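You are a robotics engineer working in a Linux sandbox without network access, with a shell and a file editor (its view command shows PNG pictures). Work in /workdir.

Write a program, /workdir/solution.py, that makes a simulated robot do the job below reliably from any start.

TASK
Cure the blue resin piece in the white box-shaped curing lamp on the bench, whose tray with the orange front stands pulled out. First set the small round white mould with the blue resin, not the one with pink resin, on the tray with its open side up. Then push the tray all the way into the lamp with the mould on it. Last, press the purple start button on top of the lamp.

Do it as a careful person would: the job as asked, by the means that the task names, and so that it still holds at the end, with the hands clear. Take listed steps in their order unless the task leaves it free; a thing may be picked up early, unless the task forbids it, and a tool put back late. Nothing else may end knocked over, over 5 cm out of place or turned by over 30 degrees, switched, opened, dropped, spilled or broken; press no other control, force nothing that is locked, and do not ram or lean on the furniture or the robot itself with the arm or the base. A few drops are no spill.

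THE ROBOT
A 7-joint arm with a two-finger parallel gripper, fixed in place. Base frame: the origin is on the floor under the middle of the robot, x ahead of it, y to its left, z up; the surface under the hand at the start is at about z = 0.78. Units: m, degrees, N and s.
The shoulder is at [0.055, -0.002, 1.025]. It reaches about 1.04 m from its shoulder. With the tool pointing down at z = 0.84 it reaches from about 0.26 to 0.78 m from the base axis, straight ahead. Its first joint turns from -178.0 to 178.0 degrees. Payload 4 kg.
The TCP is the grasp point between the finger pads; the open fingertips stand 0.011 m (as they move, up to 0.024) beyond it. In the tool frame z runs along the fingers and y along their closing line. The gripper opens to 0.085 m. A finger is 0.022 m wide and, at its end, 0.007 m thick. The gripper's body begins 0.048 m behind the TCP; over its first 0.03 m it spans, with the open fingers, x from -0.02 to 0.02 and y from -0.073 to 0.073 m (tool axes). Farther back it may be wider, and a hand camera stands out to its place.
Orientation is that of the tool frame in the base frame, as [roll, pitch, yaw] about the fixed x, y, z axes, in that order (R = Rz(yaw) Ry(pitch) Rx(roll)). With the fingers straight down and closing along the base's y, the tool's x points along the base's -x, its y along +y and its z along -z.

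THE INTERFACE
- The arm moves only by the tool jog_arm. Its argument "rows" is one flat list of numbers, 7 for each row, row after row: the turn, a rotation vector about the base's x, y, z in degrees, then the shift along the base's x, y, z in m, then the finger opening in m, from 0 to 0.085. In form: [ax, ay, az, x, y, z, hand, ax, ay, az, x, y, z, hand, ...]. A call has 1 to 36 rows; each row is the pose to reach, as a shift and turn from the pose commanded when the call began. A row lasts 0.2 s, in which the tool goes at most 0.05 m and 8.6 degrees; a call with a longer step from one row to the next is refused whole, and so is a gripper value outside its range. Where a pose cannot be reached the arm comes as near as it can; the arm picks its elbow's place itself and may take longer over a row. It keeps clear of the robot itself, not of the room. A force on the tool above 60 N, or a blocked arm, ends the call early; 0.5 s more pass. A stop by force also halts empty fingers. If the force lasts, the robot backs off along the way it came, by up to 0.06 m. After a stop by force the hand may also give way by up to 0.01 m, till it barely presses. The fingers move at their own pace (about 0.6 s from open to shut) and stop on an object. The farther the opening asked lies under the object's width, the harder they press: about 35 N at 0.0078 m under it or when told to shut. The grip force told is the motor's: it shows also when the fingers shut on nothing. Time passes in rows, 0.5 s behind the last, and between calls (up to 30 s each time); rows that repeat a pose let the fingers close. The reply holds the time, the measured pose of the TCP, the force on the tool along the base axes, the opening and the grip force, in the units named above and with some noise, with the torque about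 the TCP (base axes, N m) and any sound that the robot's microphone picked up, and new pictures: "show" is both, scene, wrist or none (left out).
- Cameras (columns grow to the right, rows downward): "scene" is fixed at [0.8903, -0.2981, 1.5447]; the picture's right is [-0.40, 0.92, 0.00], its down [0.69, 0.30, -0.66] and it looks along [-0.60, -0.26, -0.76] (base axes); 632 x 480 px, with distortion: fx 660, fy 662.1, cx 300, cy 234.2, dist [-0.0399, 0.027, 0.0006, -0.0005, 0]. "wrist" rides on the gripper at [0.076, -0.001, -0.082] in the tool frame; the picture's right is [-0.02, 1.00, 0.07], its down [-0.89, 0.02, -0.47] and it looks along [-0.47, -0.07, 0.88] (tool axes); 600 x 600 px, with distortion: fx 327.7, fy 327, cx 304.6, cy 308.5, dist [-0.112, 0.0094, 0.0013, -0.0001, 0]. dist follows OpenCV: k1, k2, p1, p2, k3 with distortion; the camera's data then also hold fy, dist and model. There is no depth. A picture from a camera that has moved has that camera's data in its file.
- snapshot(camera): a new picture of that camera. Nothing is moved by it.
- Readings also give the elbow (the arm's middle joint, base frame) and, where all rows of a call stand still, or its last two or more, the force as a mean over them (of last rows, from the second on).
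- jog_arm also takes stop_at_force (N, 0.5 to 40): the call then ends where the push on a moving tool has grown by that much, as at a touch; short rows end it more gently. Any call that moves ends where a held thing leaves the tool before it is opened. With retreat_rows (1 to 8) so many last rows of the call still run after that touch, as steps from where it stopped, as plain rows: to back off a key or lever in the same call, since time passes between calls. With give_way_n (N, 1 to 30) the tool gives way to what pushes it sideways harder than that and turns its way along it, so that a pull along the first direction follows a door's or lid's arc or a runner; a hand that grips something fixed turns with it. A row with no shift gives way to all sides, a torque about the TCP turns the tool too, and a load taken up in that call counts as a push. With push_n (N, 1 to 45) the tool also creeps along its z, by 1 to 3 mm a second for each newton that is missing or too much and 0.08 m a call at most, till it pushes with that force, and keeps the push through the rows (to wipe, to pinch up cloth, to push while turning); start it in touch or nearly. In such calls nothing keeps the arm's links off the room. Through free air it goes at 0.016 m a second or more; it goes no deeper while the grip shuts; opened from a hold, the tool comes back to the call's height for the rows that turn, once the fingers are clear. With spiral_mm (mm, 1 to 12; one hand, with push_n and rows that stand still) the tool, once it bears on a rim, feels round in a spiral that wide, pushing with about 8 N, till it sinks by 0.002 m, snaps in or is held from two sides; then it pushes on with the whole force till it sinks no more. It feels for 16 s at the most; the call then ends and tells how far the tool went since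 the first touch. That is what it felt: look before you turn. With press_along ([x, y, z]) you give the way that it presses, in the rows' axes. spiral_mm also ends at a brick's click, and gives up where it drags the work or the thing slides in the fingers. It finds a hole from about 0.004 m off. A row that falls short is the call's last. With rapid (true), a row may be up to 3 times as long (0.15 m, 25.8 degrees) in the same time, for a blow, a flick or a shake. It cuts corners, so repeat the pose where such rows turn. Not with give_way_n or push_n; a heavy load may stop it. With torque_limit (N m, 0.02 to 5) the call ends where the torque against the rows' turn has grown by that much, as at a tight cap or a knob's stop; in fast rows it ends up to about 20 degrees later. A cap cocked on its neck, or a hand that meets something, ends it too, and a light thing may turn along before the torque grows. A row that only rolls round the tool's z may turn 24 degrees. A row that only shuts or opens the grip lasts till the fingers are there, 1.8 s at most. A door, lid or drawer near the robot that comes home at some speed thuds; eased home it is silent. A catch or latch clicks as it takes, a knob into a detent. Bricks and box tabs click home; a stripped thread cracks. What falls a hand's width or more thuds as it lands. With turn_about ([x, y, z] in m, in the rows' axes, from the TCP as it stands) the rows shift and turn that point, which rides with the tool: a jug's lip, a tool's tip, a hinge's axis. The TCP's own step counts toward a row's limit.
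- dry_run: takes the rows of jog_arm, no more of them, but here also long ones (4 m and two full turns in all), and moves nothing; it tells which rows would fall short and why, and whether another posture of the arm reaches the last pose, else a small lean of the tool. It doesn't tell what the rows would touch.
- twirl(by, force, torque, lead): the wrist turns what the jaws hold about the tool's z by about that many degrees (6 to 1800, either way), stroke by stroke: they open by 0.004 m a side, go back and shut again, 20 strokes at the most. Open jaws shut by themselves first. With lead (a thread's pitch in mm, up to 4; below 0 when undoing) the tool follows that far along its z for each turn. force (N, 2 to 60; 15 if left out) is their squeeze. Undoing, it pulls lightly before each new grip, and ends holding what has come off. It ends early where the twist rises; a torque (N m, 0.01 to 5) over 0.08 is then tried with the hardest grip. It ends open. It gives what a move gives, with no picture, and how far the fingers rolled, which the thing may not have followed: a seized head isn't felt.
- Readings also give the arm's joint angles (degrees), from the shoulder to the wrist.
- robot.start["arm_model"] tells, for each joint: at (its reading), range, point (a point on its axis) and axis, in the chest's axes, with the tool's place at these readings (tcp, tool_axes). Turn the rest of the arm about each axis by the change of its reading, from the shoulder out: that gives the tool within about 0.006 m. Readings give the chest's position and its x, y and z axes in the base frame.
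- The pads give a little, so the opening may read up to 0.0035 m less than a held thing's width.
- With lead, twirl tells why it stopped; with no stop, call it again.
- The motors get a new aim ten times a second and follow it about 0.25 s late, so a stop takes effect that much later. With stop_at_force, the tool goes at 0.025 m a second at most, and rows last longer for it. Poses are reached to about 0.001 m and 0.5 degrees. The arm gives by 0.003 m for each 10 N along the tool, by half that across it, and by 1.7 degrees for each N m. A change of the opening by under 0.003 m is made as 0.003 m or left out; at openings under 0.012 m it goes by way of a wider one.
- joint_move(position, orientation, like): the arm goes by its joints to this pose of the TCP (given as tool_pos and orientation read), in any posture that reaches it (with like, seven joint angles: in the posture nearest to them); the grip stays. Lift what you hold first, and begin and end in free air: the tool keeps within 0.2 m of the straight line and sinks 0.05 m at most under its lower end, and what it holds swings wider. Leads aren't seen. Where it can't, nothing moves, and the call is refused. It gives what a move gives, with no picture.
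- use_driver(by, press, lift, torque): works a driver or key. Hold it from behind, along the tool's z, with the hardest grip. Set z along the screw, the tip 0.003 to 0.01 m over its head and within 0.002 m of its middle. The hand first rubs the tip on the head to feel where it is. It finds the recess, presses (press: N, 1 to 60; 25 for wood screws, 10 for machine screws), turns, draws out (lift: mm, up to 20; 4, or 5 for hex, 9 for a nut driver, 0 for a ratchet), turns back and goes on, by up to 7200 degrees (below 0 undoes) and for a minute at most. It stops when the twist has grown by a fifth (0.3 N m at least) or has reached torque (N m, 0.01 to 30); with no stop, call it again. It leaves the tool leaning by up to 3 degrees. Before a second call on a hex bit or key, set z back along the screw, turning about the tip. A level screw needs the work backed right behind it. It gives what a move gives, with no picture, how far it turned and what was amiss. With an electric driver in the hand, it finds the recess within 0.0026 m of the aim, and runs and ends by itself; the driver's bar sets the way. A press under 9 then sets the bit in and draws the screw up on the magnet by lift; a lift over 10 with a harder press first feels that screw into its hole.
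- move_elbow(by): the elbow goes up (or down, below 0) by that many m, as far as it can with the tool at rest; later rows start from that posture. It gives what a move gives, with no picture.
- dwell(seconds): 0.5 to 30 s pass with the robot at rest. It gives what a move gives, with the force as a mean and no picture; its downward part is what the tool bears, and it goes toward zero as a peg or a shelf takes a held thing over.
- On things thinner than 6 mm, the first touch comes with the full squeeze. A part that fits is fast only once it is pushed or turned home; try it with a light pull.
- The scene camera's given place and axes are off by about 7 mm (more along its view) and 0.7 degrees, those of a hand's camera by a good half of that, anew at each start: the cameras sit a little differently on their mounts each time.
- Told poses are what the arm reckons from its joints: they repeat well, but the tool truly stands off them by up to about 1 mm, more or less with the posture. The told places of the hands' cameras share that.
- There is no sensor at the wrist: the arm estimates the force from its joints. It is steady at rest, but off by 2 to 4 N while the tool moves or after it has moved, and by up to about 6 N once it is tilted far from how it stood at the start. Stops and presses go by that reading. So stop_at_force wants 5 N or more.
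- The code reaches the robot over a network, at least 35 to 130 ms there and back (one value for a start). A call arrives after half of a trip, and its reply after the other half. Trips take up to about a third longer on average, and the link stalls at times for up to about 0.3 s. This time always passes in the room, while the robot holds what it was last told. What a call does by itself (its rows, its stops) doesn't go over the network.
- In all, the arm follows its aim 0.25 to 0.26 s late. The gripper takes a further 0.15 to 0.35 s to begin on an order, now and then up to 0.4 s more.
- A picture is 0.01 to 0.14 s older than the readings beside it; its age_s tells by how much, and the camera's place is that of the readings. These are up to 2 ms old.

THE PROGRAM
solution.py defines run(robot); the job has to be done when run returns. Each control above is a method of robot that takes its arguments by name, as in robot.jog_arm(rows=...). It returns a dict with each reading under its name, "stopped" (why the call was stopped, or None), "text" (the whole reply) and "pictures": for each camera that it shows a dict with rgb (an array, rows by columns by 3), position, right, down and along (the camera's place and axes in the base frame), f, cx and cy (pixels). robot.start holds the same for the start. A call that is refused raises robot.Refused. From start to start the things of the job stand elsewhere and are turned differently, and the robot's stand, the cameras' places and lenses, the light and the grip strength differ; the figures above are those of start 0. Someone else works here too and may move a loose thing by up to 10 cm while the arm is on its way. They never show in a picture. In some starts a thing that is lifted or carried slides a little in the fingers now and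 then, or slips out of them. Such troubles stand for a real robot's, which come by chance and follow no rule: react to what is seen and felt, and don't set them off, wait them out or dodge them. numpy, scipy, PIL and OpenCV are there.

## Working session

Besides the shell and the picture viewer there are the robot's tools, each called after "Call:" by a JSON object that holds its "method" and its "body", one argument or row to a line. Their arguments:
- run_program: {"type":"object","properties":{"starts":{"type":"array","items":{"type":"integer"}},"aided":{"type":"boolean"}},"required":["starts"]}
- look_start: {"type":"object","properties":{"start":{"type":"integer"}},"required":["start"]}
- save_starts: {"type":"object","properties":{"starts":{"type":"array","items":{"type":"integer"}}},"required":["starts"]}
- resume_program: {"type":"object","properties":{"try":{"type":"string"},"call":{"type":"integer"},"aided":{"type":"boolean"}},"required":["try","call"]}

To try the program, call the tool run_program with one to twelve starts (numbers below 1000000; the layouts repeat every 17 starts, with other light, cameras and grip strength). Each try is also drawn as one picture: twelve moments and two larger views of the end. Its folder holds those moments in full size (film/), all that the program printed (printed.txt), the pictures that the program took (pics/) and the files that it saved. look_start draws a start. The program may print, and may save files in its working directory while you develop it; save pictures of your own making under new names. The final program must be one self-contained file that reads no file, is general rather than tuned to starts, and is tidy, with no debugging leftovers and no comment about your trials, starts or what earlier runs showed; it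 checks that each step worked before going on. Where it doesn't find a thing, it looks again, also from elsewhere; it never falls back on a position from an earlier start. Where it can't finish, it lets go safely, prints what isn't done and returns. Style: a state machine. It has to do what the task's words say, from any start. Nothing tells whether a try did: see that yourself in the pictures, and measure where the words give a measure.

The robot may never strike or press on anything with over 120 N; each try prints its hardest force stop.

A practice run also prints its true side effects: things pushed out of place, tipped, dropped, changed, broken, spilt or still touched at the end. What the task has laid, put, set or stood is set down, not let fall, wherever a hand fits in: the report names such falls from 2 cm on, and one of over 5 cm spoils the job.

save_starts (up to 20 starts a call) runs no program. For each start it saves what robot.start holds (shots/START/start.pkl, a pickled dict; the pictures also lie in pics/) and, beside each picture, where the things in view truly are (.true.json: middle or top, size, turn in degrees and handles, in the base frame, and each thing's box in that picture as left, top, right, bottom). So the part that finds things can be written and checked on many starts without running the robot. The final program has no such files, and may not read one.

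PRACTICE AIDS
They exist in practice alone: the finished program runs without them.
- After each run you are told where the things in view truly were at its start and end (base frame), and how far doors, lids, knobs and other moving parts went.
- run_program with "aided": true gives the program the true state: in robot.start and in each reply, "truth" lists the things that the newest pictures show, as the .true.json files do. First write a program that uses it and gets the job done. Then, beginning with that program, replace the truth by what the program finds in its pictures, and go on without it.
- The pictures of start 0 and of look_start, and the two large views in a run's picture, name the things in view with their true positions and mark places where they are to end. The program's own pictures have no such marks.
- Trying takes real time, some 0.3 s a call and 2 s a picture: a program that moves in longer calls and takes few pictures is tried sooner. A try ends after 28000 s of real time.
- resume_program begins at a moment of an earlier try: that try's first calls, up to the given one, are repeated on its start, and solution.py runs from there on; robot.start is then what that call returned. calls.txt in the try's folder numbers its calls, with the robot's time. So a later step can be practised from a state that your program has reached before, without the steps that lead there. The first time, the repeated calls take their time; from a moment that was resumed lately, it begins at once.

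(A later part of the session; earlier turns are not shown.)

Call:
{"method": "run_program", "body": {
  "starts": [21,1,2,6,8,9,10,11,12,13,15,16]
}}

```text
start 21: the program ran to its end; ended at 239 s after 99 calls; force stops 0; side effects: none; picture: runs/009_start21/film.png
truly, at the start (base frame, m): resin mould middle [0.241, -0.192, 0.797], turned -94.0 degrees; resin curing lamp tray top top [0.468, -0.529, 0.799], turned -134.0 degrees; resin curing lamp tray middle [0.452, -0.513, 0.804], slid to 0.125 (shut 0.0, open 0.125); resin curing lamp start button middle [0.487, -0.631, 0.876], slid to -0.0 (shut 0.0, open 0.003); resin mould middle [0.118, -0.452, 0.797], turned -44.0 degrees; paint bottle middle [0.447, -0.327, 0.838], turned -43.0 degrees; paint bottle middle [0.468, -0.201, 0.838], turned -3.0 degrees; leather patch middle [0.049, -0.539, 0.79], turned -33.0 degrees
truly, at the end (base frame, m): resin curing lamp tray middle [0.543, -0.602, 0.804], slid to 0.0 (shut 0.0, open 0.125); resin curing lamp start button middle [0.489, -0.632, 0.876], slid to -0.0 (shut 0.0, open 0.003); paint bottle middle [0.447, -0.327, 0.838], turned -43.0 degrees; resin curing lamp middle [0.567, -0.625, 0.831], turned -135.0 degrees; paint shaker power switch middle [0.65, -0.375, 0.835], turned to -0.0 degrees (shut 0.0, open 48.0); paint bottle middle [0.468, -0.201, 0.838], turned -3.0 degrees; resin mould middle [0.118, -0.452, 0.797], turned -44.0 degrees; paint shaker cup middle [0.711, -0.374, 0.865], turned to 0.0 degrees (shut 0.0, open 360.0); paint shaker middle [0.711, -0.374, 0.821], turned -134.0 degrees; embossing roller bed middle [0.134, -0.692, 0.827], slid to 0.0 (shut 0.0, open 0.175); stamping top drawer middle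 [0.226, -0.359, 0.65], slid to 0.0 (shut 0.0, open 0.39); embossing roller middle [0.202, -0.758, 0.851], turned -134.0 degrees; resin curing lamp plug middle [0.684, -0.74, 0.899], turned -134.0 degrees; embossing roller crank middle [0.184, -0.778, 0.867], turned to 0.0 degrees (shut 0.0, open 450.0); resin curing lamp cord middle [0.661, -0.718, 0.819]; leather patch middle [0.049, -0.539, 0.79], turned -33.0 degrees
truly, parts that move: resin curing lamp tray slides from 0 (shut) to 125 (open) mm: 125 at the start, -0 to 125 on the way, 0 at the end; resin curing lamp start button slides from 0 (shut) to 3 (open) mm: -0 at the start, -0 to 3 on the way, -0 at the end; paint shaker power switch turns from 0 (shut) to 48 (open) degrees: -0 at the start, -0 to -0 on the way, -0 at the end; stamping top drawer slides from 0 (shut) to 390 (open) mm: 0 at the start, 0 to 0 on the way, 0 at the end; paint shaker cup turns from 0 (shut) to 360 (open) degrees: 0 at the start, 0 to 0 on the way, 0 at the end; embossing roller bed slides from 0 (shut) to 175 (open) mm: 0 at the start, 0 to 0 on the way, 0 at the end; embossing roller crank turns from 0 (shut) to 450 (open) degrees: 0 at the start, 0 to 0 on the way, 0 at the end
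Done: the mould is on the tray, the tray is in and the lamp was started.

start 1: the program ran to its end; ended at 228 s after 96 calls; force stops 0; side effects: none; picture: runs/009_start1/film.png
truly, at the start (base frame, m): resin mould middle [0.292, -0.307, 0.78], turned 174.0 degrees; resin curing lamp tray top top [0.471, -0.593, 0.782], turned -136.0 degrees; resin curing lamp tray middle [0.455, -0.576, 0.788], slid to 0.125 (shut 0.0, open 0.125); resin curing lamp start button middle [0.488, -0.695, 0.859], slid to -0.0 (shut 0.0, open 0.003); paint bottle middle [0.47, -0.269, 0.821], turned -75.0 degrees; paint bottle middle [0.507, -0.349, 0.821], turned -95.0 degrees; bead dish middle [0.605, -0.209, 0.792], turned -46.0 degrees; paint shaker power switch middle [0.656, -0.442, 0.819], turned to -0.0 degrees (shut 0.0, open 48.0)
truly, at the end (base frame, m): resin curing lamp tray middle [0.544, -0.667, 0.788], slid to 0.0 (shut 0.0, open 0.125); resin curing lamp start button middle [0.489, -0.697, 0.859], slid to -0.0 (shut 0.0, open 0.003); paint bottle middle [0.507, -0.349, 0.821], turned -95.0 degrees; paint bottle middle [0.47, -0.269, 0.821], turned -75.0 degrees; resin mould middle [0.172, -0.559, 0.78], turned -46.0 degrees; resin curing lamp middle [0.567, -0.691, 0.815], turned -136.0 degrees; paint shaker power switch middle [0.656, -0.442, 0.819], turned to -0.0 degrees (shut 0.0, open 48.0); paint shaker cup middle [0.716, -0.443, 0.849], turned to 0.0 degrees (shut 0.0, open 360.0); leather patch middle [0.102, -0.645, 0.774], turned -35.0 degrees; paint shaker middle [0.716, -0.443, 0.805], turned -136.0 degrees; embossing roller bed middle [0.184, -0.8, 0.81], slid to 0.0 (shut 0.0, open 0.175); bead dish middle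 [0.605, -0.209, 0.792], turned -46.0 degrees; embossing roller middle [0.25, -0.868, 0.835], turned -136.0 degrees; resin curing lamp plug middle [0.682, -0.808, 0.882], turned -136.0 degrees; embossing roller crank middle [0.231, -0.887, 0.85], turned to 0.0 degrees (shut 0.0, open 450.0)
truly, parts that move: resin curing lamp tray slides from 0 (shut) to 125 (open) mm: 125 at the start, -0 to 125 on the way, 0 at the end; resin curing lamp start button slides from 0 (shut) to 3 (open) mm: -0 at the start, -0 to 3 on the way, -0 at the end; paint shaker power switch turns from 0 (shut) to 48 (open) degrees: -0 at the start, -0 to -0 on the way, -0 at the end; paint shaker cup turns from 0 (shut) to 360 (open) degrees: 0 at the start, 0 to 0 on the way, 0 at the end; embossing roller bed slides from 0 (shut) to 175 (open) mm: 0 at the start, 0 to 0 on the way, 0 at the end; embossing roller crank turns from 0 (shut) to 450 (open) degrees: 0 at the start, 0 to 0 on the way, 0 at the end
Done: the mould is on the tray, the tray is in and the lamp was started.

start 2: the program ran to its end; ended at 221 s after 93 calls; force stops 0; side effects: none; picture: runs/009_start2/film.png
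truly, at the start (base frame, m): resin mould middle [0.332, -0.374, 0.787], turned 130.0 degrees; resin curing lamp tray top top [0.454, -0.555, 0.789], turned -134.0 degrees; resin curing lamp tray middle [0.438, -0.539, 0.795], slid to 0.125 (shut 0.0, open 0.125); resin curing lamp start button middle [0.474, -0.657, 0.866], slid to -0.0 (shut 0.0, open 0.003); paint bottle middle [0.446, -0.353, 0.828], turned -18.0 degrees; paint bottle middle [0.512, -0.253, 0.828], turned -57.0 degrees; bead dish middle [0.579, -0.167, 0.799], turned -44.0 degrees; paint shaker power switch middle [0.635, -0.4, 0.826], turned to -0.0 degrees (shut 0.0, open 48.0); resin mould middle [0.212, -0.585, 0.787], turned -44.0 degrees; paint shaker cup middle [0.696, -0.399, 0.856], turned to 0.0 degrees (shut 0.0, open 360.0); paint shaker middle [0.696, -0.399, 0.812], turned -134.0 degrees
truly, at the end (base frame, m): resin curing lamp tray middle [0.529, -0.627, 0.795], slid to 0.0 (shut 0.0, open 0.125); resin curing lamp start button middle [0.475, -0.658, 0.866], slid to -0.0 (shut 0.0, open 0.003); paint bottle middle [0.446, -0.353, 0.828], turned -18.0 degrees; resin mould middle [0.212, -0.585, 0.787], turned -44.0 degrees; paint bottle middle [0.512, -0.253, 0.828], turned -57.0 degrees; resin curing lamp middle [0.552, -0.65, 0.822], turned -134.0 degrees; paint shaker power switch middle [0.635, -0.4, 0.826], turned to -0.0 degrees (shut 0.0, open 48.0); paint shaker cup middle [0.696, -0.399, 0.856], turned to 0.0 degrees (shut 0.0, open 360.0); leather patch middle [0.144, -0.672, 0.781], turned -33.0 degrees; paint shaker middle [0.696, -0.399, 0.812], turned -134.0 degrees; bead dish middle [0.579, -0.167, 0.799], turned -44.0 degrees; embossing roller bed middle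 [0.23, -0.825, 0.817], slid to 0.0 (shut 0.0, open 0.175); resin curing lamp plug middle [0.671, -0.765, 0.89], turned -134.0 degrees
truly, parts that move: resin curing lamp tray slides from 0 (shut) to 125 (open) mm: 125 at the start, -0 to 125 on the way, 0 at the end; resin curing lamp start button slides from 0 (shut) to 3 (open) mm: -0 at the start, -0 to 3 on the way, -0 at the end; paint shaker power switch turns from 0 (shut) to 48 (open) degrees: -0 at the start, -0 to -0 on the way, -0 at the end; paint shaker cup turns from 0 (shut) to 360 (open) degrees: 0 at the start, 0 to 0 on the way, 0 at the end; embossing roller bed slides from 0 (shut) to 175 (open) mm: 0 at the start, 0 to 0 on the way, 0 at the end; embossing roller crank turns from 0 (shut) to 450 (open) degrees: 0 at the start, 0 to 0 on the way, 0 at the end
Done: the mould is on the tray, the tray is in and the lamp was started.

start 6: the program ran to its end; ended at 226 s after 99 calls; force stops 0; side effects: none; picture: runs/009_start6/film.png
truly, at the start (base frame, m): resin mould middle [0.027, -0.348, 0.79], turned 173.0 degrees; resin curing lamp tray top top [0.461, -0.568, 0.792], turned -139.0 degrees; resin curing lamp tray middle [0.446, -0.551, 0.797], slid to 0.1152 (shut 0.0, open 0.125); resin curing lamp start button middle [0.464, -0.665, 0.869], slid to -0.0 (shut 0.0, open 0.003); paint bottle middle [0.397, -0.32, 0.831], turned -49.0 degrees; paint bottle middle [0.519, -0.254, 0.831], turned -49.0 degrees; bead dish middle [0.613, -0.186, 0.804], turned -49.0 degrees; lid middle [0.704, -0.101, 0.861], turned -139.0 degrees; paint shaker power switch middle [0.648, -0.423, 0.829], turned to -0.0 degrees (shut 0.0, open 48.0); pony bead jar middle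 [0.704, -0.101, 0.823], turned -139.0 degrees
truly, at the end (base frame, m): resin mould middle [0.536, -0.657, 0.8], turned 175.0 degrees; resin curing lamp tray middle [0.522, -0.64, 0.797], slid to 0.0 (shut 0.0, open 0.125); resin curing lamp start button middle [0.466, -0.666, 0.869], slid to -0.0 (shut 0.0, open 0.003); paint bottle middle [0.397, -0.32, 0.831], turned -49.0 degrees; resin curing lamp middle [0.544, -0.665, 0.824], turned -139.0 degrees; paint shaker power switch middle [0.648, -0.423, 0.829], turned to -0.0 degrees (shut 0.0, open 48.0); paint bottle middle [0.519, -0.254, 0.831], turned -49.0 degrees; resin mould middle [0.135, -0.482, 0.79], turned -49.0 degrees; paint shaker cup middle [0.709, -0.427, 0.859], turned to 0.0 degrees (shut 0.0, open 360.0); paint shaker middle [0.709, -0.427, 0.814], turned -139.0 degrees; embossing roller bed middle [0.194, -0.759, 0.82], slid to 0.0 (shut 0.0, open 0.175); leather patch middle [0.059, -0.563, 0.784], turned -38.0 degrees; stamping top drawer middle [0.227, -0.371, 0.644], slid to 0.0 (shut 0.0, open 0.39); resin curing lamp plug middle [0.652, -0.79, 0.892], turned -139.0 degrees; resin curing lamp cord middle [0.631, -0.765, 0.812]; bead dish middle [0.613, -0.186, 0.804], turned -49.0 degrees
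truly, parts that move: resin curing lamp tray slides from 0 (shut) to 125 (open) mm: 115.2 at the start, -0 to 115.2 on the way, 0 at the end; resin curing lamp start button slides from 0 (shut) to 3 (open) mm: -0 at the start, -0 to 2.5 on the way, -0 at the end; paint shaker power switch turns from 0 (shut) to 48 (open) degrees: -0 at the start, -0 to -0 on the way, -0 at the end; stamping top drawer slides from 0 (shut) to 390 (open) mm: 0 at the start, 0 to 0 on the way, 0 at the end; embossing roller bed slides from 0 (shut) to 175 (open) mm: 0 at the start, 0 to 0 on the way, 0 at the end; embossing roller crank turns from 0 (shut) to 450 (open) degrees: 0 at the start, 0 to 0 on the way, 0 at the end; paint shaker cup turns from 0 (shut) to 360 (open) degrees: 0 at the start, 0 to 0 on the way, 0 at the end; stamping second drawer slides from 0 (shut) to 390 (open) mm: 0 at the start, 0 to 0 on the way, 0 at the end
Done: the mould is on the tray, the tray is in and the lamp was started.

start 8: the program ran to its end; ended at 224 s after 99 calls; force stops 0; side effects: none; picture: runs/009_start8/film.png
truly, at the start (base frame, m): resin mould middle [0.194, -0.385, 0.787], turned -93.0 degrees; resin curing lamp tray top top [0.575, -0.489, 0.789], turned -130.0 degrees; resin curing lamp tray middle [0.557, -0.474, 0.794], slid to 0.125 (shut 0.0, open 0.125); resin curing lamp start button middle [0.602, -0.59, 0.866], slid to -0.0 (shut 0.0, open 0.003); paint bottle middle [0.506, -0.285, 0.828], turned -36.0 degrees; resin mould middle [0.336, -0.537, 0.787], turned -40.0 degrees
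truly, at the end (base frame, m): resin mould middle [0.672, -0.571, 0.797], turned -93.0 degrees; resin curing lamp tray middle [0.654, -0.556, 0.794], slid to 0.0 (shut 0.0, open 0.125); resin curing lamp start button middle [0.603, -0.591, 0.866], slid to -0.0 (shut 0.0, open 0.003); paint bottle middle [0.506, -0.285, 0.828], turned -36.0 degrees; resin mould middle [0.336, -0.537, 0.787], turned -40.0 degrees; resin curing lamp middle [0.68, -0.577, 0.821], turned -130.0 degrees; paint bottle middle [0.59, -0.175, 0.828], turned -40.0 degrees; paint shaker power switch middle [0.745, -0.322, 0.825], turned to -0.0 degrees (shut 0.0, open 48.0); leather patch middle [0.28, -0.611, 0.78], turned -28.0 degrees; paint shaker cup middle [0.805, -0.316, 0.855], turned to 0.0 degrees (shut 0.0, open 360.0); paint shaker middle [0.805, -0.316, 0.811], turned -130.0 degrees; stamping top drawer middle [0.32, -0.338, 0.64], slid to 0.0 (shut 0.0, open 0.39); embossing roller bed middle [0.371, -0.775, 0.817], slid to 0.0 (shut 0.0, open 0.175); resin curing lamp plug middle [0.806, -0.683, 0.889], turned -130.0 degrees; bead dish middle [0.672, -0.094, 0.799], turned -40.0 degrees; resin curing lamp cord middle [0.782, -0.663, 0.809]
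truly, parts that move: resin curing lamp tray slides from 0 (shut) to 125 (open) mm: 125 at the start, -0 to 125 on the way, 0 at the end; resin curing lamp start button slides from 0 (shut) to 3 (open) mm: -0 at the start, -0 to 3 on the way, -0 at the end; stamping top drawer slides from 0 (shut) to 390 (open) mm: 0 at the start, 0 to 0 on the way, 0 at the end; paint shaker power switch turns from 0 (shut) to 48 (open) degrees: -0 at the start, -0 to -0 on the way, -0 at the end; embossing roller bed slides from 0 (shut) to 175 (open) mm: 0 at the start, 0 to 0 on the way, 0 at the end; embossing roller crank turns from 0 (shut) to 450 (open) degrees: 0 at the start, 0 to 0 on the way, 0 at the end; paint shaker cup turns from 0 (shut) to 360 (open) degrees: 0 at the start, 0 to 0 on the way, 0 at the end; stamping second drawer slides from 0 (shut) to 390 (open) mm: 0 at the start, 0 to 0 on the way, 0 at the end
Done: the mould is on the tray, the tray is in and the lamp was started.

start 9: the program ran to its end; ended at 235 s after 111 calls; force stops 0; side effects: none; picture: runs/009_start9/film.png
truly, at the start (base frame, m): resin mould middle [0.159, -0.31, 0.781], turned 9.0 degrees; resin curing lamp tray top top [0.48, -0.619, 0.783], turned -139.0 degrees; resin curing lamp tray middle [0.464, -0.602, 0.788], slid to 0.125 (shut 0.0, open 0.125); resin curing lamp start button middle [0.49, -0.723, 0.86], slid to -0.0 (shut 0.0, open 0.003); resin mould middle [0.123, -0.5, 0.781], turned -49.0 degrees; leather patch middle [0.048, -0.582, 0.775], turned -38.0 degrees; embossing roller bed middle [0.122, -0.694, 0.811], slid to 0.0 (shut 0.0, open 0.175); leather patch middle [-0.04, -0.633, 0.775], turned -56.0 degrees; embossing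 roller crank middle [0.141, -0.791, 0.851], turned to 0.0 degrees (shut 0.0, open 450.0)
truly, at the end (base frame, m): resin curing lamp tray middle [0.547, -0.696, 0.788], slid to 0.0 (shut 0.0, open 0.125); resin curing lamp start button middle [0.491, -0.723, 0.86], slid to -0.0 (shut 0.0, open 0.003); paint bottle middle [0.523, -0.408, 0.822], turned -70.0 degrees; resin curing lamp middle [0.569, -0.721, 0.815], turned -139.0 degrees; paint bottle middle [0.543, -0.311, 0.822], turned -49.0 degrees; paint shaker power switch middle [0.673, -0.48, 0.819], turned to -0.0 degrees (shut 0.0, open 48.0); resin mould middle [0.123, -0.5, 0.781], turned -49.0 degrees; paint shaker cup middle [0.733, -0.484, 0.85], turned to 0.0 degrees (shut 0.0, open 360.0); embossing roller bed middle [0.122, -0.694, 0.811], slid to 0.0 (shut 0.0, open 0.175); paint shaker middle [0.733, -0.484, 0.805], turned -139.0 degrees; embossing roller middle [0.165, -0.779, 0.835], turned -153.0 degrees; embossing roller crank middle [0.141, -0.791, 0.851], turned to 0.0 degrees (shut 0.0, open 450.0); resin curing lamp plug middle [0.678, -0.846, 0.883], turned -139.0 degrees; resin curing lamp cord middle [0.657, -0.821, 0.803]; leather patch middle [0.048, -0.582, 0.775], turned -38.0 degrees; bead dish middle [0.636, -0.243, 0.793], turned -49.0 degrees
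truly, parts that move: resin curing lamp tray slides from 0 (shut) to 125 (open) mm: 125 at the start, -0 to 125 on the way, 0 at the end; resin curing lamp start button slides from 0 (shut) to 3 (open) mm: -0 at the start, -0 to 2.9 on the way, -0 at the end; embossing roller bed slides from 0 (shut) to 175 (open) mm: 0 at the start, 0 to 0 on the way, 0 at the end; embossing roller crank turns from 0 (shut) to 450 (open) degrees: 0 at the start, 0 to 0 on the way, 0 at the end; paint shaker power switch turns from 0 (shut) to 48 (open) degrees: -0 at the start, -0 to -0 on the way, -0 at the end; paint shaker cup turns from 0 (shut) to 360 (open) degrees: 0 at the start, 0 to 0 on the way, 0 at the end; stamping top drawer slides from 0 (shut) to 390 (open) mm: 0 at the start, 0 to 0 on the way, 0 at the end; stamping second drawer slides from 0 (shut) to 390 (open) mm: 0 at the start, 0 to 0 on the way, 0 at the end
Done: the mould is on the tray, the tray is in and the lamp was started.

start 10: the program ran to its end; ended at 240 s after 112 calls; force stops 0; side effects: none; picture: runs/009_start10/film.png
truly, at the start (base frame, m): resin mould middle [0.461, -0.424, 0.795], turned 70.0 degrees; resin curing lamp tray top top [0.517, -0.6, 0.797], turned -133.0 degrees; resin curing lamp tray middle [0.5, -0.584, 0.803], slid to 0.1197 (shut 0.0, open 0.125); resin curing lamp start button middle [0.534, -0.698, 0.875], slid to -0.0 (shut 0.0, open 0.003); paint bottle middle [0.439, -0.311, 0.836], turned -18.0 degrees; lid middle [0.714, -0.113, 0.866], turned -133.0 degrees; bead dish middle [0.632, -0.207, 0.807], turned -43.0 degrees; pony bead jar middle [0.714, -0.113, 0.829], turned -133.0 degrees; paint bottle middle [0.592, -0.318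, 0.836], turned -1.0 degrees
truly, at the end (base frame, m): resin curing lamp tray middle [0.589, -0.667, 0.803], slid to 0.0 (shut 0.0, open 0.125); resin curing lamp start button middle [0.535, -0.699, 0.875], slid to -0.0 (shut 0.0, open 0.003); paint bottle middle [0.439, -0.311, 0.836], turned -18.0 degrees; resin mould middle [0.218, -0.633, 0.795], turned -43.0 degrees; paint bottle middle [0.592, -0.318, 0.836], turned -1.0 degrees; resin curing lamp middle [0.613, -0.69, 0.83], turned -133.0 degrees; paint shaker power switch middle [0.692, -0.439, 0.834], turned to -0.0 degrees (shut 0.0, open 48.0); paint shaker cup middle [0.752, -0.437, 0.864], turned to 0.0 degrees (shut 0.0, open 360.0); leather patch middle [0.152, -0.722, 0.789], turned -32.0 degrees; paint shaker middle [0.752, -0.437, 0.82], turned -133.0 degrees; bead dish middle [0.632, -0.207, 0.807], turned -43.0 degrees; embossing roller bed middle [0.24, -0.873, 0.825], slid to 0.0 (shut 0.0, open 0.175)
truly, parts that move: resin curing lamp tray slides from 0 (shut) to 125 (open) mm: 119.7 at the start, -0 to 119.7 on the way, 0 at the end; resin curing lamp start button slides from 0 (shut) to 3 (open) mm: -0 at the start, -0 to 3 on the way, -0 at the end; paint shaker power switch turns from 0 (shut) to 48 (open) degrees: -0 at the start, -0 to -0 on the way, -0 at the end; stamping top drawer slides from 0 (shut) to 390 (open) mm: 0 at the start, 0 to 0 on the way, 0 at the end; embossing roller bed slides from 0 (shut) to 175 (open) mm: 0 at the start, 0 to 0 on the way, 0 at the end; embossing roller crank turns from 0 (shut) to 450 (open) degrees: 0 at the start, 0 to 0 on the way, 0 at the end; paint shaker cup turns from 0 (shut) to 360 (open) degrees: 0 at the start, 0 to 0 on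 the way, 0 at the end
Done: the mould is on the tray, the tray is in and the lamp was started.
find_lamp survey_lamp find_mould survey_mould reach_mould find_mould survey_mould reach_mould grip_mould carry_mould set_down check_mould push_tray check_tray press_start check_start wait_for_cure

start 11: the program ran to its end; ended at 216 s after 95 calls; force stops 0; side effects: none; picture: runs/009_start11/film.png
truly, at the start (base frame, m): resin mould middle [0.331, -0.618, 0.787], turned -125.0 degrees; resin curing lamp tray top top [0.532, -0.537, 0.789], turned -133.0 degrees; resin curing lamp tray middle [0.515, -0.521, 0.794], slid to 0.1218 (shut 0.0, open 0.125); resin curing lamp start button middle [0.55, -0.637, 0.866], slid to -0.0 (shut 0.0, open 0.003); resin mould middle [0.222, -0.583, 0.787], turned -43.0 degrees
truly, at the end (base frame, m): resin curing lamp tray middle [0.605, -0.606, 0.794], slid to 0.0 (shut 0.0, open 0.125); resin curing lamp start button middle [0.551, -0.638, 0.866], slid to -0.0 (shut 0.0, open 0.003); paint bottle middle [0.486, -0.316, 0.828], turned 10.0 degrees; resin curing lamp middle [0.629, -0.628, 0.822], turned -134.0 degrees; paint shaker power switch middle [0.709, -0.378, 0.826], turned to -0.0 degrees (shut 0.0, open 48.0); paint bottle middle [0.537, -0.187, 0.828], turned -9.0 degrees; resin mould middle [0.222, -0.583, 0.787], turned -43.0 degrees; paint shaker cup middle [0.769, -0.376, 0.856], turned to 0.0 degrees (shut 0.0, open 360.0); paint shaker middle [0.769, -0.376, 0.812], turned -133.0 degrees; bead dish middle [0.65, -0.146, 0.8], turned -43.0 degrees; leather patch middle [0.155, -0.671, 0.781], turned -32.0 degrees; resin curing lamp plug middle [0.749, -0.742, 0.889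], turned -133.0 degrees; resin curing lamp cord middle [0.725, -0.72, 0.81]
truly, parts that move: resin curing lamp tray slides from 0 (shut) to 125 (open) mm: 121.8 at the start, -0 to 121.8 on the way, 0 at the end; resin curing lamp start button slides from 0 (shut) to 3 (open) mm: -0 at the start, -0 to 3 on the way, -0 at the end; stamping top drawer slides from 0 (shut) to 390 (open) mm: 0 at the start, 0 to 0 on the way, 0 at the end; paint shaker power switch turns from 0 (shut) to 48 (open) degrees: -0 at the start, -0 to -0 on the way, -0 at the end; embossing roller bed slides from 0 (shut) to 175 (open) mm: 0 at the start, 0 to 0 on the way, 0 at the end; embossing roller crank turns from 0 (shut) to 450 (open) degrees: 0 at the start, 0 to 0 on the way, 0 at the end; paint shaker cup turns from 0 (shut) to 360 (open) degrees: 0 at the start, 0 to 0 on the way, 0 at the end
Done: the mould is on the tray, the tray is in and the lamp was started.

start 12: the program ran to its end; ended at 222 s after 95 calls; force stops 0; side effects: none; picture: runs/009_start12/film.png
truly, at the start (base frame, m): resin mould middle [0.081, -0.443, 0.787], turned 134.0 degrees; resin curing lamp tray top top [0.413, -0.63, 0.789], turned -140.0 degrees; resin curing lamp tray middle [0.398, -0.612, 0.794], slid to 0.1146 (shut 0.0, open 0.125); resin curing lamp start button middle [0.415, -0.726, 0.866], slid to -0.0 (shut 0.0, open 0.003); resin mould middle [0.101, -0.629, 0.787], turned -50.0 degrees
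truly, at the end (base frame, m): resin curing lamp tray middle [0.474, -0.703, 0.794], slid to 0.0 (shut 0.0, open 0.125); resin curing lamp start button middle [0.417, -0.728, 0.866], slid to -0.0 (shut 0.0, open 0.003); paint bottle middle [0.394, -0.313, 0.828], turned -29.0 degrees; resin curing lamp middle [0.495, -0.729, 0.821], turned -141.0 degrees; paint bottle middle [0.48, -0.34, 0.828], turned -58.0 degrees; paint shaker power switch middle [0.603, -0.487, 0.825], turned to -0.0 degrees (shut 0.0, open 48.0); resin mould middle [0.101, -0.629, 0.787], turned -50.0 degrees; paint shaker cup middle [0.663, -0.493, 0.856], turned to 0.0 degrees (shut 0.0, open 360.0); paint shaker middle [0.663, -0.493, 0.811], turned -140.0 degrees; leather patch middle [0.024, -0.708, 0.781], turned -39.0 degrees; resin curing lamp plug middle [0.6, -0.854, 0.889], turned -140.0 degrees; resin curing lamp cord middle [0.58, -0.831, 0.809]; bead dish middle [0.572, -0.25, 0.799], turned -50.0 degrees; embossing roller bed middle [0.093, -0.87, 0.817], slid to 0.0 (shut 0.0, open 0.175)
truly, parts that move: resin curing lamp tray slides from 0 (shut) to 125 (open) mm: 114.6 at the start, -0 to 114.6 on the way, 0 at the end; resin curing lamp start button slides from 0 (shut) to 3 (open) mm: -0 at the start, -0 to 3 on the way, -0 at the end; paint shaker power switch turns from 0 (shut) to 48 (open) degrees: -0 at the start, -0 to -0 on the way, -0 at the end; stamping top drawer slides from 0 (shut) to 390 (open) mm: 0 at the start, 0 to 0 on the way, 0 at the end; embossing roller bed slides from 0 (shut) to 175 (open) mm: 0 at the start, 0 to 0 on the way, 0 at the end; embossing roller crank turns from 0 (shut) to 450 (open) degrees: 0 at the start, 0 to 0 on the way,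 0 at the end; paint shaker cup turns from 0 (shut) to 360 (open) degrees: 0 at the start, 0 to 0 on the way, 0 at the end
Done: the mould is on the tray, the tray is in and the lamp was started.

start 13: the program ran to its end; ended at 226 s after 99 calls; force stops 0; side effects: none; picture: runs/009_start13/film.png
truly, at the start (base frame, m): resin mould middle [0.269, -0.235, 0.786], turned -63.0 degrees; resin curing lamp tray top top [0.545, -0.558, 0.788], turned -133.0 degrees; resin curing lamp tray middle [0.528, -0.542, 0.793], slid to 0.1206 (shut 0.0, open 0.125); resin curing lamp start button middle [0.562, -0.657, 0.865], slid to -0.0 (shut 0.0, open 0.003); leather patch middle [0.162, -0.667, 0.78], turned -50.0 degrees; leather patch middle [0.246, -0.608, 0.78], turned -32.0 degrees; resin mould middle [0.313, -0.52, 0.786], turned -43.0 degrees
truly, at the end (base frame, m): resin curing lamp tray middle [0.616, -0.626, 0.793], slid to 0.0 (shut 0.0, open 0.125); resin curing lamp start button middle [0.563, -0.658, 0.865], slid to -0.0 (shut 0.0, open 0.003); resin mould middle [0.313, -0.52, 0.786], turned -43.0 degrees; paint bottle middle [0.572, -0.304, 0.827], turned -40.0 degrees; resin curing lamp middle [0.64, -0.649, 0.82], turned -134.0 degrees; paint bottle middle [0.576, -0.243, 0.827], turned -43.0 degrees; paint shaker power switch middle [0.721, -0.398, 0.824], turned to -0.0 degrees (shut 0.0, open 48.0); leather patch middle [0.246, -0.608, 0.78], turned -32.0 degrees; paint shaker cup middle [0.781, -0.396, 0.855], turned to 0.0 degrees (shut 0.0, open 360.0); paint shaker middle [0.781, -0.396, 0.81], turned -133.0 degrees; embossing roller bed middle [0.291, -0.785, 0.816], slid to 0.0 (shut 0.0, open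 0.175); leather patch middle [0.162, -0.667, 0.78], turned -50.0 degrees; resin curing lamp plug middle [0.761, -0.763, 0.888], turned -133.0 degrees; embossing roller middle [0.361, -0.85, 0.84], turned -133.0 degrees; resin curing lamp cord middle [0.737, -0.74, 0.808]; bead dish middle [0.662, -0.166, 0.8], turned -43.0 degrees
truly, parts that move: resin curing lamp tray slides from 0 (shut) to 125 (open) mm: 120.6 at the start, -0 to 120.6 on the way, 0 at the end; resin curing lamp start button slides from 0 (shut) to 3 (open) mm: -0 at the start, -0 to 3 on the way, -0 at the end; paint shaker power switch turns from 0 (shut) to 48 (open) degrees: -0 at the start, -0 to -0 on the way, -0 at the end; stamping top drawer slides from 0 (shut) to 390 (open) mm: 0 at the start, 0 to 0 on the way, 0 at the end; embossing roller bed slides from 0 (shut) to 175 (open) mm: 0 at the start, 0 to 0 on the way, 0 at the end; paint shaker cup turns from 0 (shut) to 360 (open) degrees: 0 at the start, 0 to 0 on the way, 0 at the end; embossing roller crank turns from 0 (shut) to 450 (open) degrees: 0 at the start, 0 to 0 on the way, 0 at the end
Done: the mould is on the tray, the tray is in and the lamp was started.

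start 15: the program ran to its end; ended at 219 s after 96 calls; force stops 0; side effects: none; picture: runs/009_start15/film.png
truly, at the start (base frame, m): resin mould middle [0.224, -0.52, 0.795], turned 145.0 degrees; resin curing lamp tray top top [0.458, -0.637, 0.797], turned -141.0 degrees; resin curing lamp tray middle [0.443, -0.619, 0.803], slid to 0.125 (shut 0.0, open 0.125); resin curing lamp start button middle [0.465, -0.741, 0.875], slid to -0.0 (shut 0.0, open 0.003); paint bottle middle [0.466, -0.341, 0.836], turned -87.0 degrees; resin mould middle [0.161, -0.634, 0.795], turned -51.0 degrees
truly, at the end (base frame, m): resin curing lamp tray middle [0.523, -0.718, 0.803], slid to 0.0 (shut 0.0, open 0.125); resin curing lamp start button middle [0.466, -0.742, 0.875], slid to -0.0 (shut 0.0, open 0.003); paint bottle middle [0.466, -0.341, 0.836], turned -87.0 degrees; paint bottle middle [0.548, -0.341, 0.836], turned -72.0 degrees; resin mould middle [0.161, -0.634, 0.795], turned -51.0 degrees; resin curing lamp middle [0.544, -0.743, 0.83], turned -141.0 degrees; paint shaker power switch middle [0.655, -0.504, 0.834], turned to -0.0 degrees (shut 0.0, open 48.0); paint shaker cup middle [0.715, -0.51, 0.864], turned to 0.0 degrees (shut 0.0, open 360.0); paint shaker middle [0.715, -0.51, 0.82], turned -141.0 degrees; leather patch middle [0.083, -0.713, 0.789], turned -40.0 degrees; bead dish middle [0.626, -0.267, 0.809], turned -51.0 degrees; resin curing lamp plug middle [0.649, -0.871, 0.898], turned -141.0 degrees; resin curing lamp cord middle [0.628, -0.846, 0.818]
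truly, parts that move: resin curing lamp tray slides from 0 (shut) to 125 (open) mm: 125 at the start, -0 to 125 on the way, 0 at the end; resin curing lamp start button slides from 0 (shut) to 3 (open) mm: -0 at the start, -0 to 3 on the way, -0 at the end; stamping top drawer slides from 0 (shut) to 390 (open) mm: 0 at the start, 0 to 0 on the way, 0 at the end; paint shaker power switch turns from 0 (shut) to 48 (open) degrees: -0 at the start, -0 to -0 on the way, -0 at the end; paint shaker cup turns from 0 (shut) to 360 (open) degrees: 0 at the start, 0 to 0 on the way, 0 at the end; embossing roller bed slides from 0 (shut) to 175 (open) mm: 0 at the start, 0 to 0 on the way, 0 at the end; embossing roller crank turns from 0 (shut) to 450 (open) degrees: 0 at the start, 0 to 0 on the way, 0 at the end
Done: the mould is on the tray, the tray is in and the lamp was started.

start 16: the program ran to its end; ended at 230 s after 105 calls; force stops 0; side effects: none; picture: runs/009_start16/film.png
truly, at the start (base frame, m): resin mould middle [0.279, -0.281, 0.793], turned -19.0 degrees; resin curing lamp tray top top [0.502, -0.52, 0.795], turned -133.0 degrees; resin curing lamp tray middle [0.485, -0.505, 0.8], slid to 0.1115 (shut 0.0, open 0.125); resin curing lamp start button middle [0.512, -0.613, 0.872], slid to -0.0 (shut 0.0, open 0.003); paint bottle middle [0.465, -0.308, 0.834], turned -31.0 degrees; paint bottle middle [0.538, -0.242, 0.834], turned -43.0 degrees; resin mould middle [0.164, -0.462, 0.793], turned -43.0 degrees
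truly, at the end (base frame, m): resin curing lamp tray middle [0.568, -0.582, 0.8], slid to 0.0 (shut 0.0, open 0.125); resin curing lamp start button middle [0.514, -0.614, 0.872], slid to -0.0 (shut 0.0, open 0.003); paint bottle middle [0.465, -0.308, 0.834], turned -31.0 degrees; paint bottle middle [0.538, -0.242, 0.834], turned -43.0 degrees; resin curing lamp middle [0.591, -0.605, 0.827], turned -134.0 degrees; paint shaker power switch middle [0.671, -0.354, 0.831], turned to -0.0 degrees (shut 0.0, open 48.0); resin mould middle [0.164, -0.462, 0.793], turned -43.0 degrees; paint shaker cup middle [0.732, -0.353, 0.861], turned to 0.0 degrees (shut 0.0, open 360.0); paint shaker middle [0.732, -0.353, 0.817], turned -133.0 degrees; embossing roller bed middle [0.184, -0.702, 0.823], slid to 0.0 (shut 0.0, open 0.175); leather patch middle [0.097, -0.55, 0.786], turned -32.0 degrees; stamping top drawer middle [0.247, -0.345, 0.646], slid to 0.0 (shut 0.0, open 0.39); bead dish middle [0.612, -0.122, 0.806], turned -43.0 degrees; embossing roller middle [0.253, -0.767, 0.847], turned -133.0 degrees; embossing roller crank middle [0.235, -0.787, 0.863], turned to 0.0 degrees (shut 0.0, open 450.0); resin curing lamp plug middle [0.711, -0.719, 0.895], turned -133.0 degrees
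truly, parts that move: resin curing lamp tray slides from 0 (shut) to 125 (open) mm: 111.5 at the start, -0 to 111.5 on the way, 0 at the end; resin curing lamp start button slides from 0 (shut) to 3 (open) mm: -0 at the start, -0 to 3 on the way, -0 at the end; paint shaker power switch turns from 0 (shut) to 48 (open) degrees: -0 at the start, -0 to -0 on the way, -0 at the end; stamping top drawer slides from 0 (shut) to 390 (open) mm: 0 at the start, 0 to 0 on the way, 0 at the end; embossing roller bed slides from 0 (shut) to 175 (open) mm: 0 at the start, 0 to 0 on the way, 0 at the end; embossing roller crank turns from 0 (shut) to 450 (open) degrees: 0 at the start, 0 to 0 on the way, 0 at the end; paint shaker cup turns from 0 (shut) to 360 (open) degrees: 0 at the start, 0 to 0 on the way, 0 at the end; stamping second drawer slides from 0 (shut) to 390 (open) mm: 0 at the start, 0 to 0 on the way, 0 at the end
Done: the mould is on the tray, the tray is in and the lamp was started.
```

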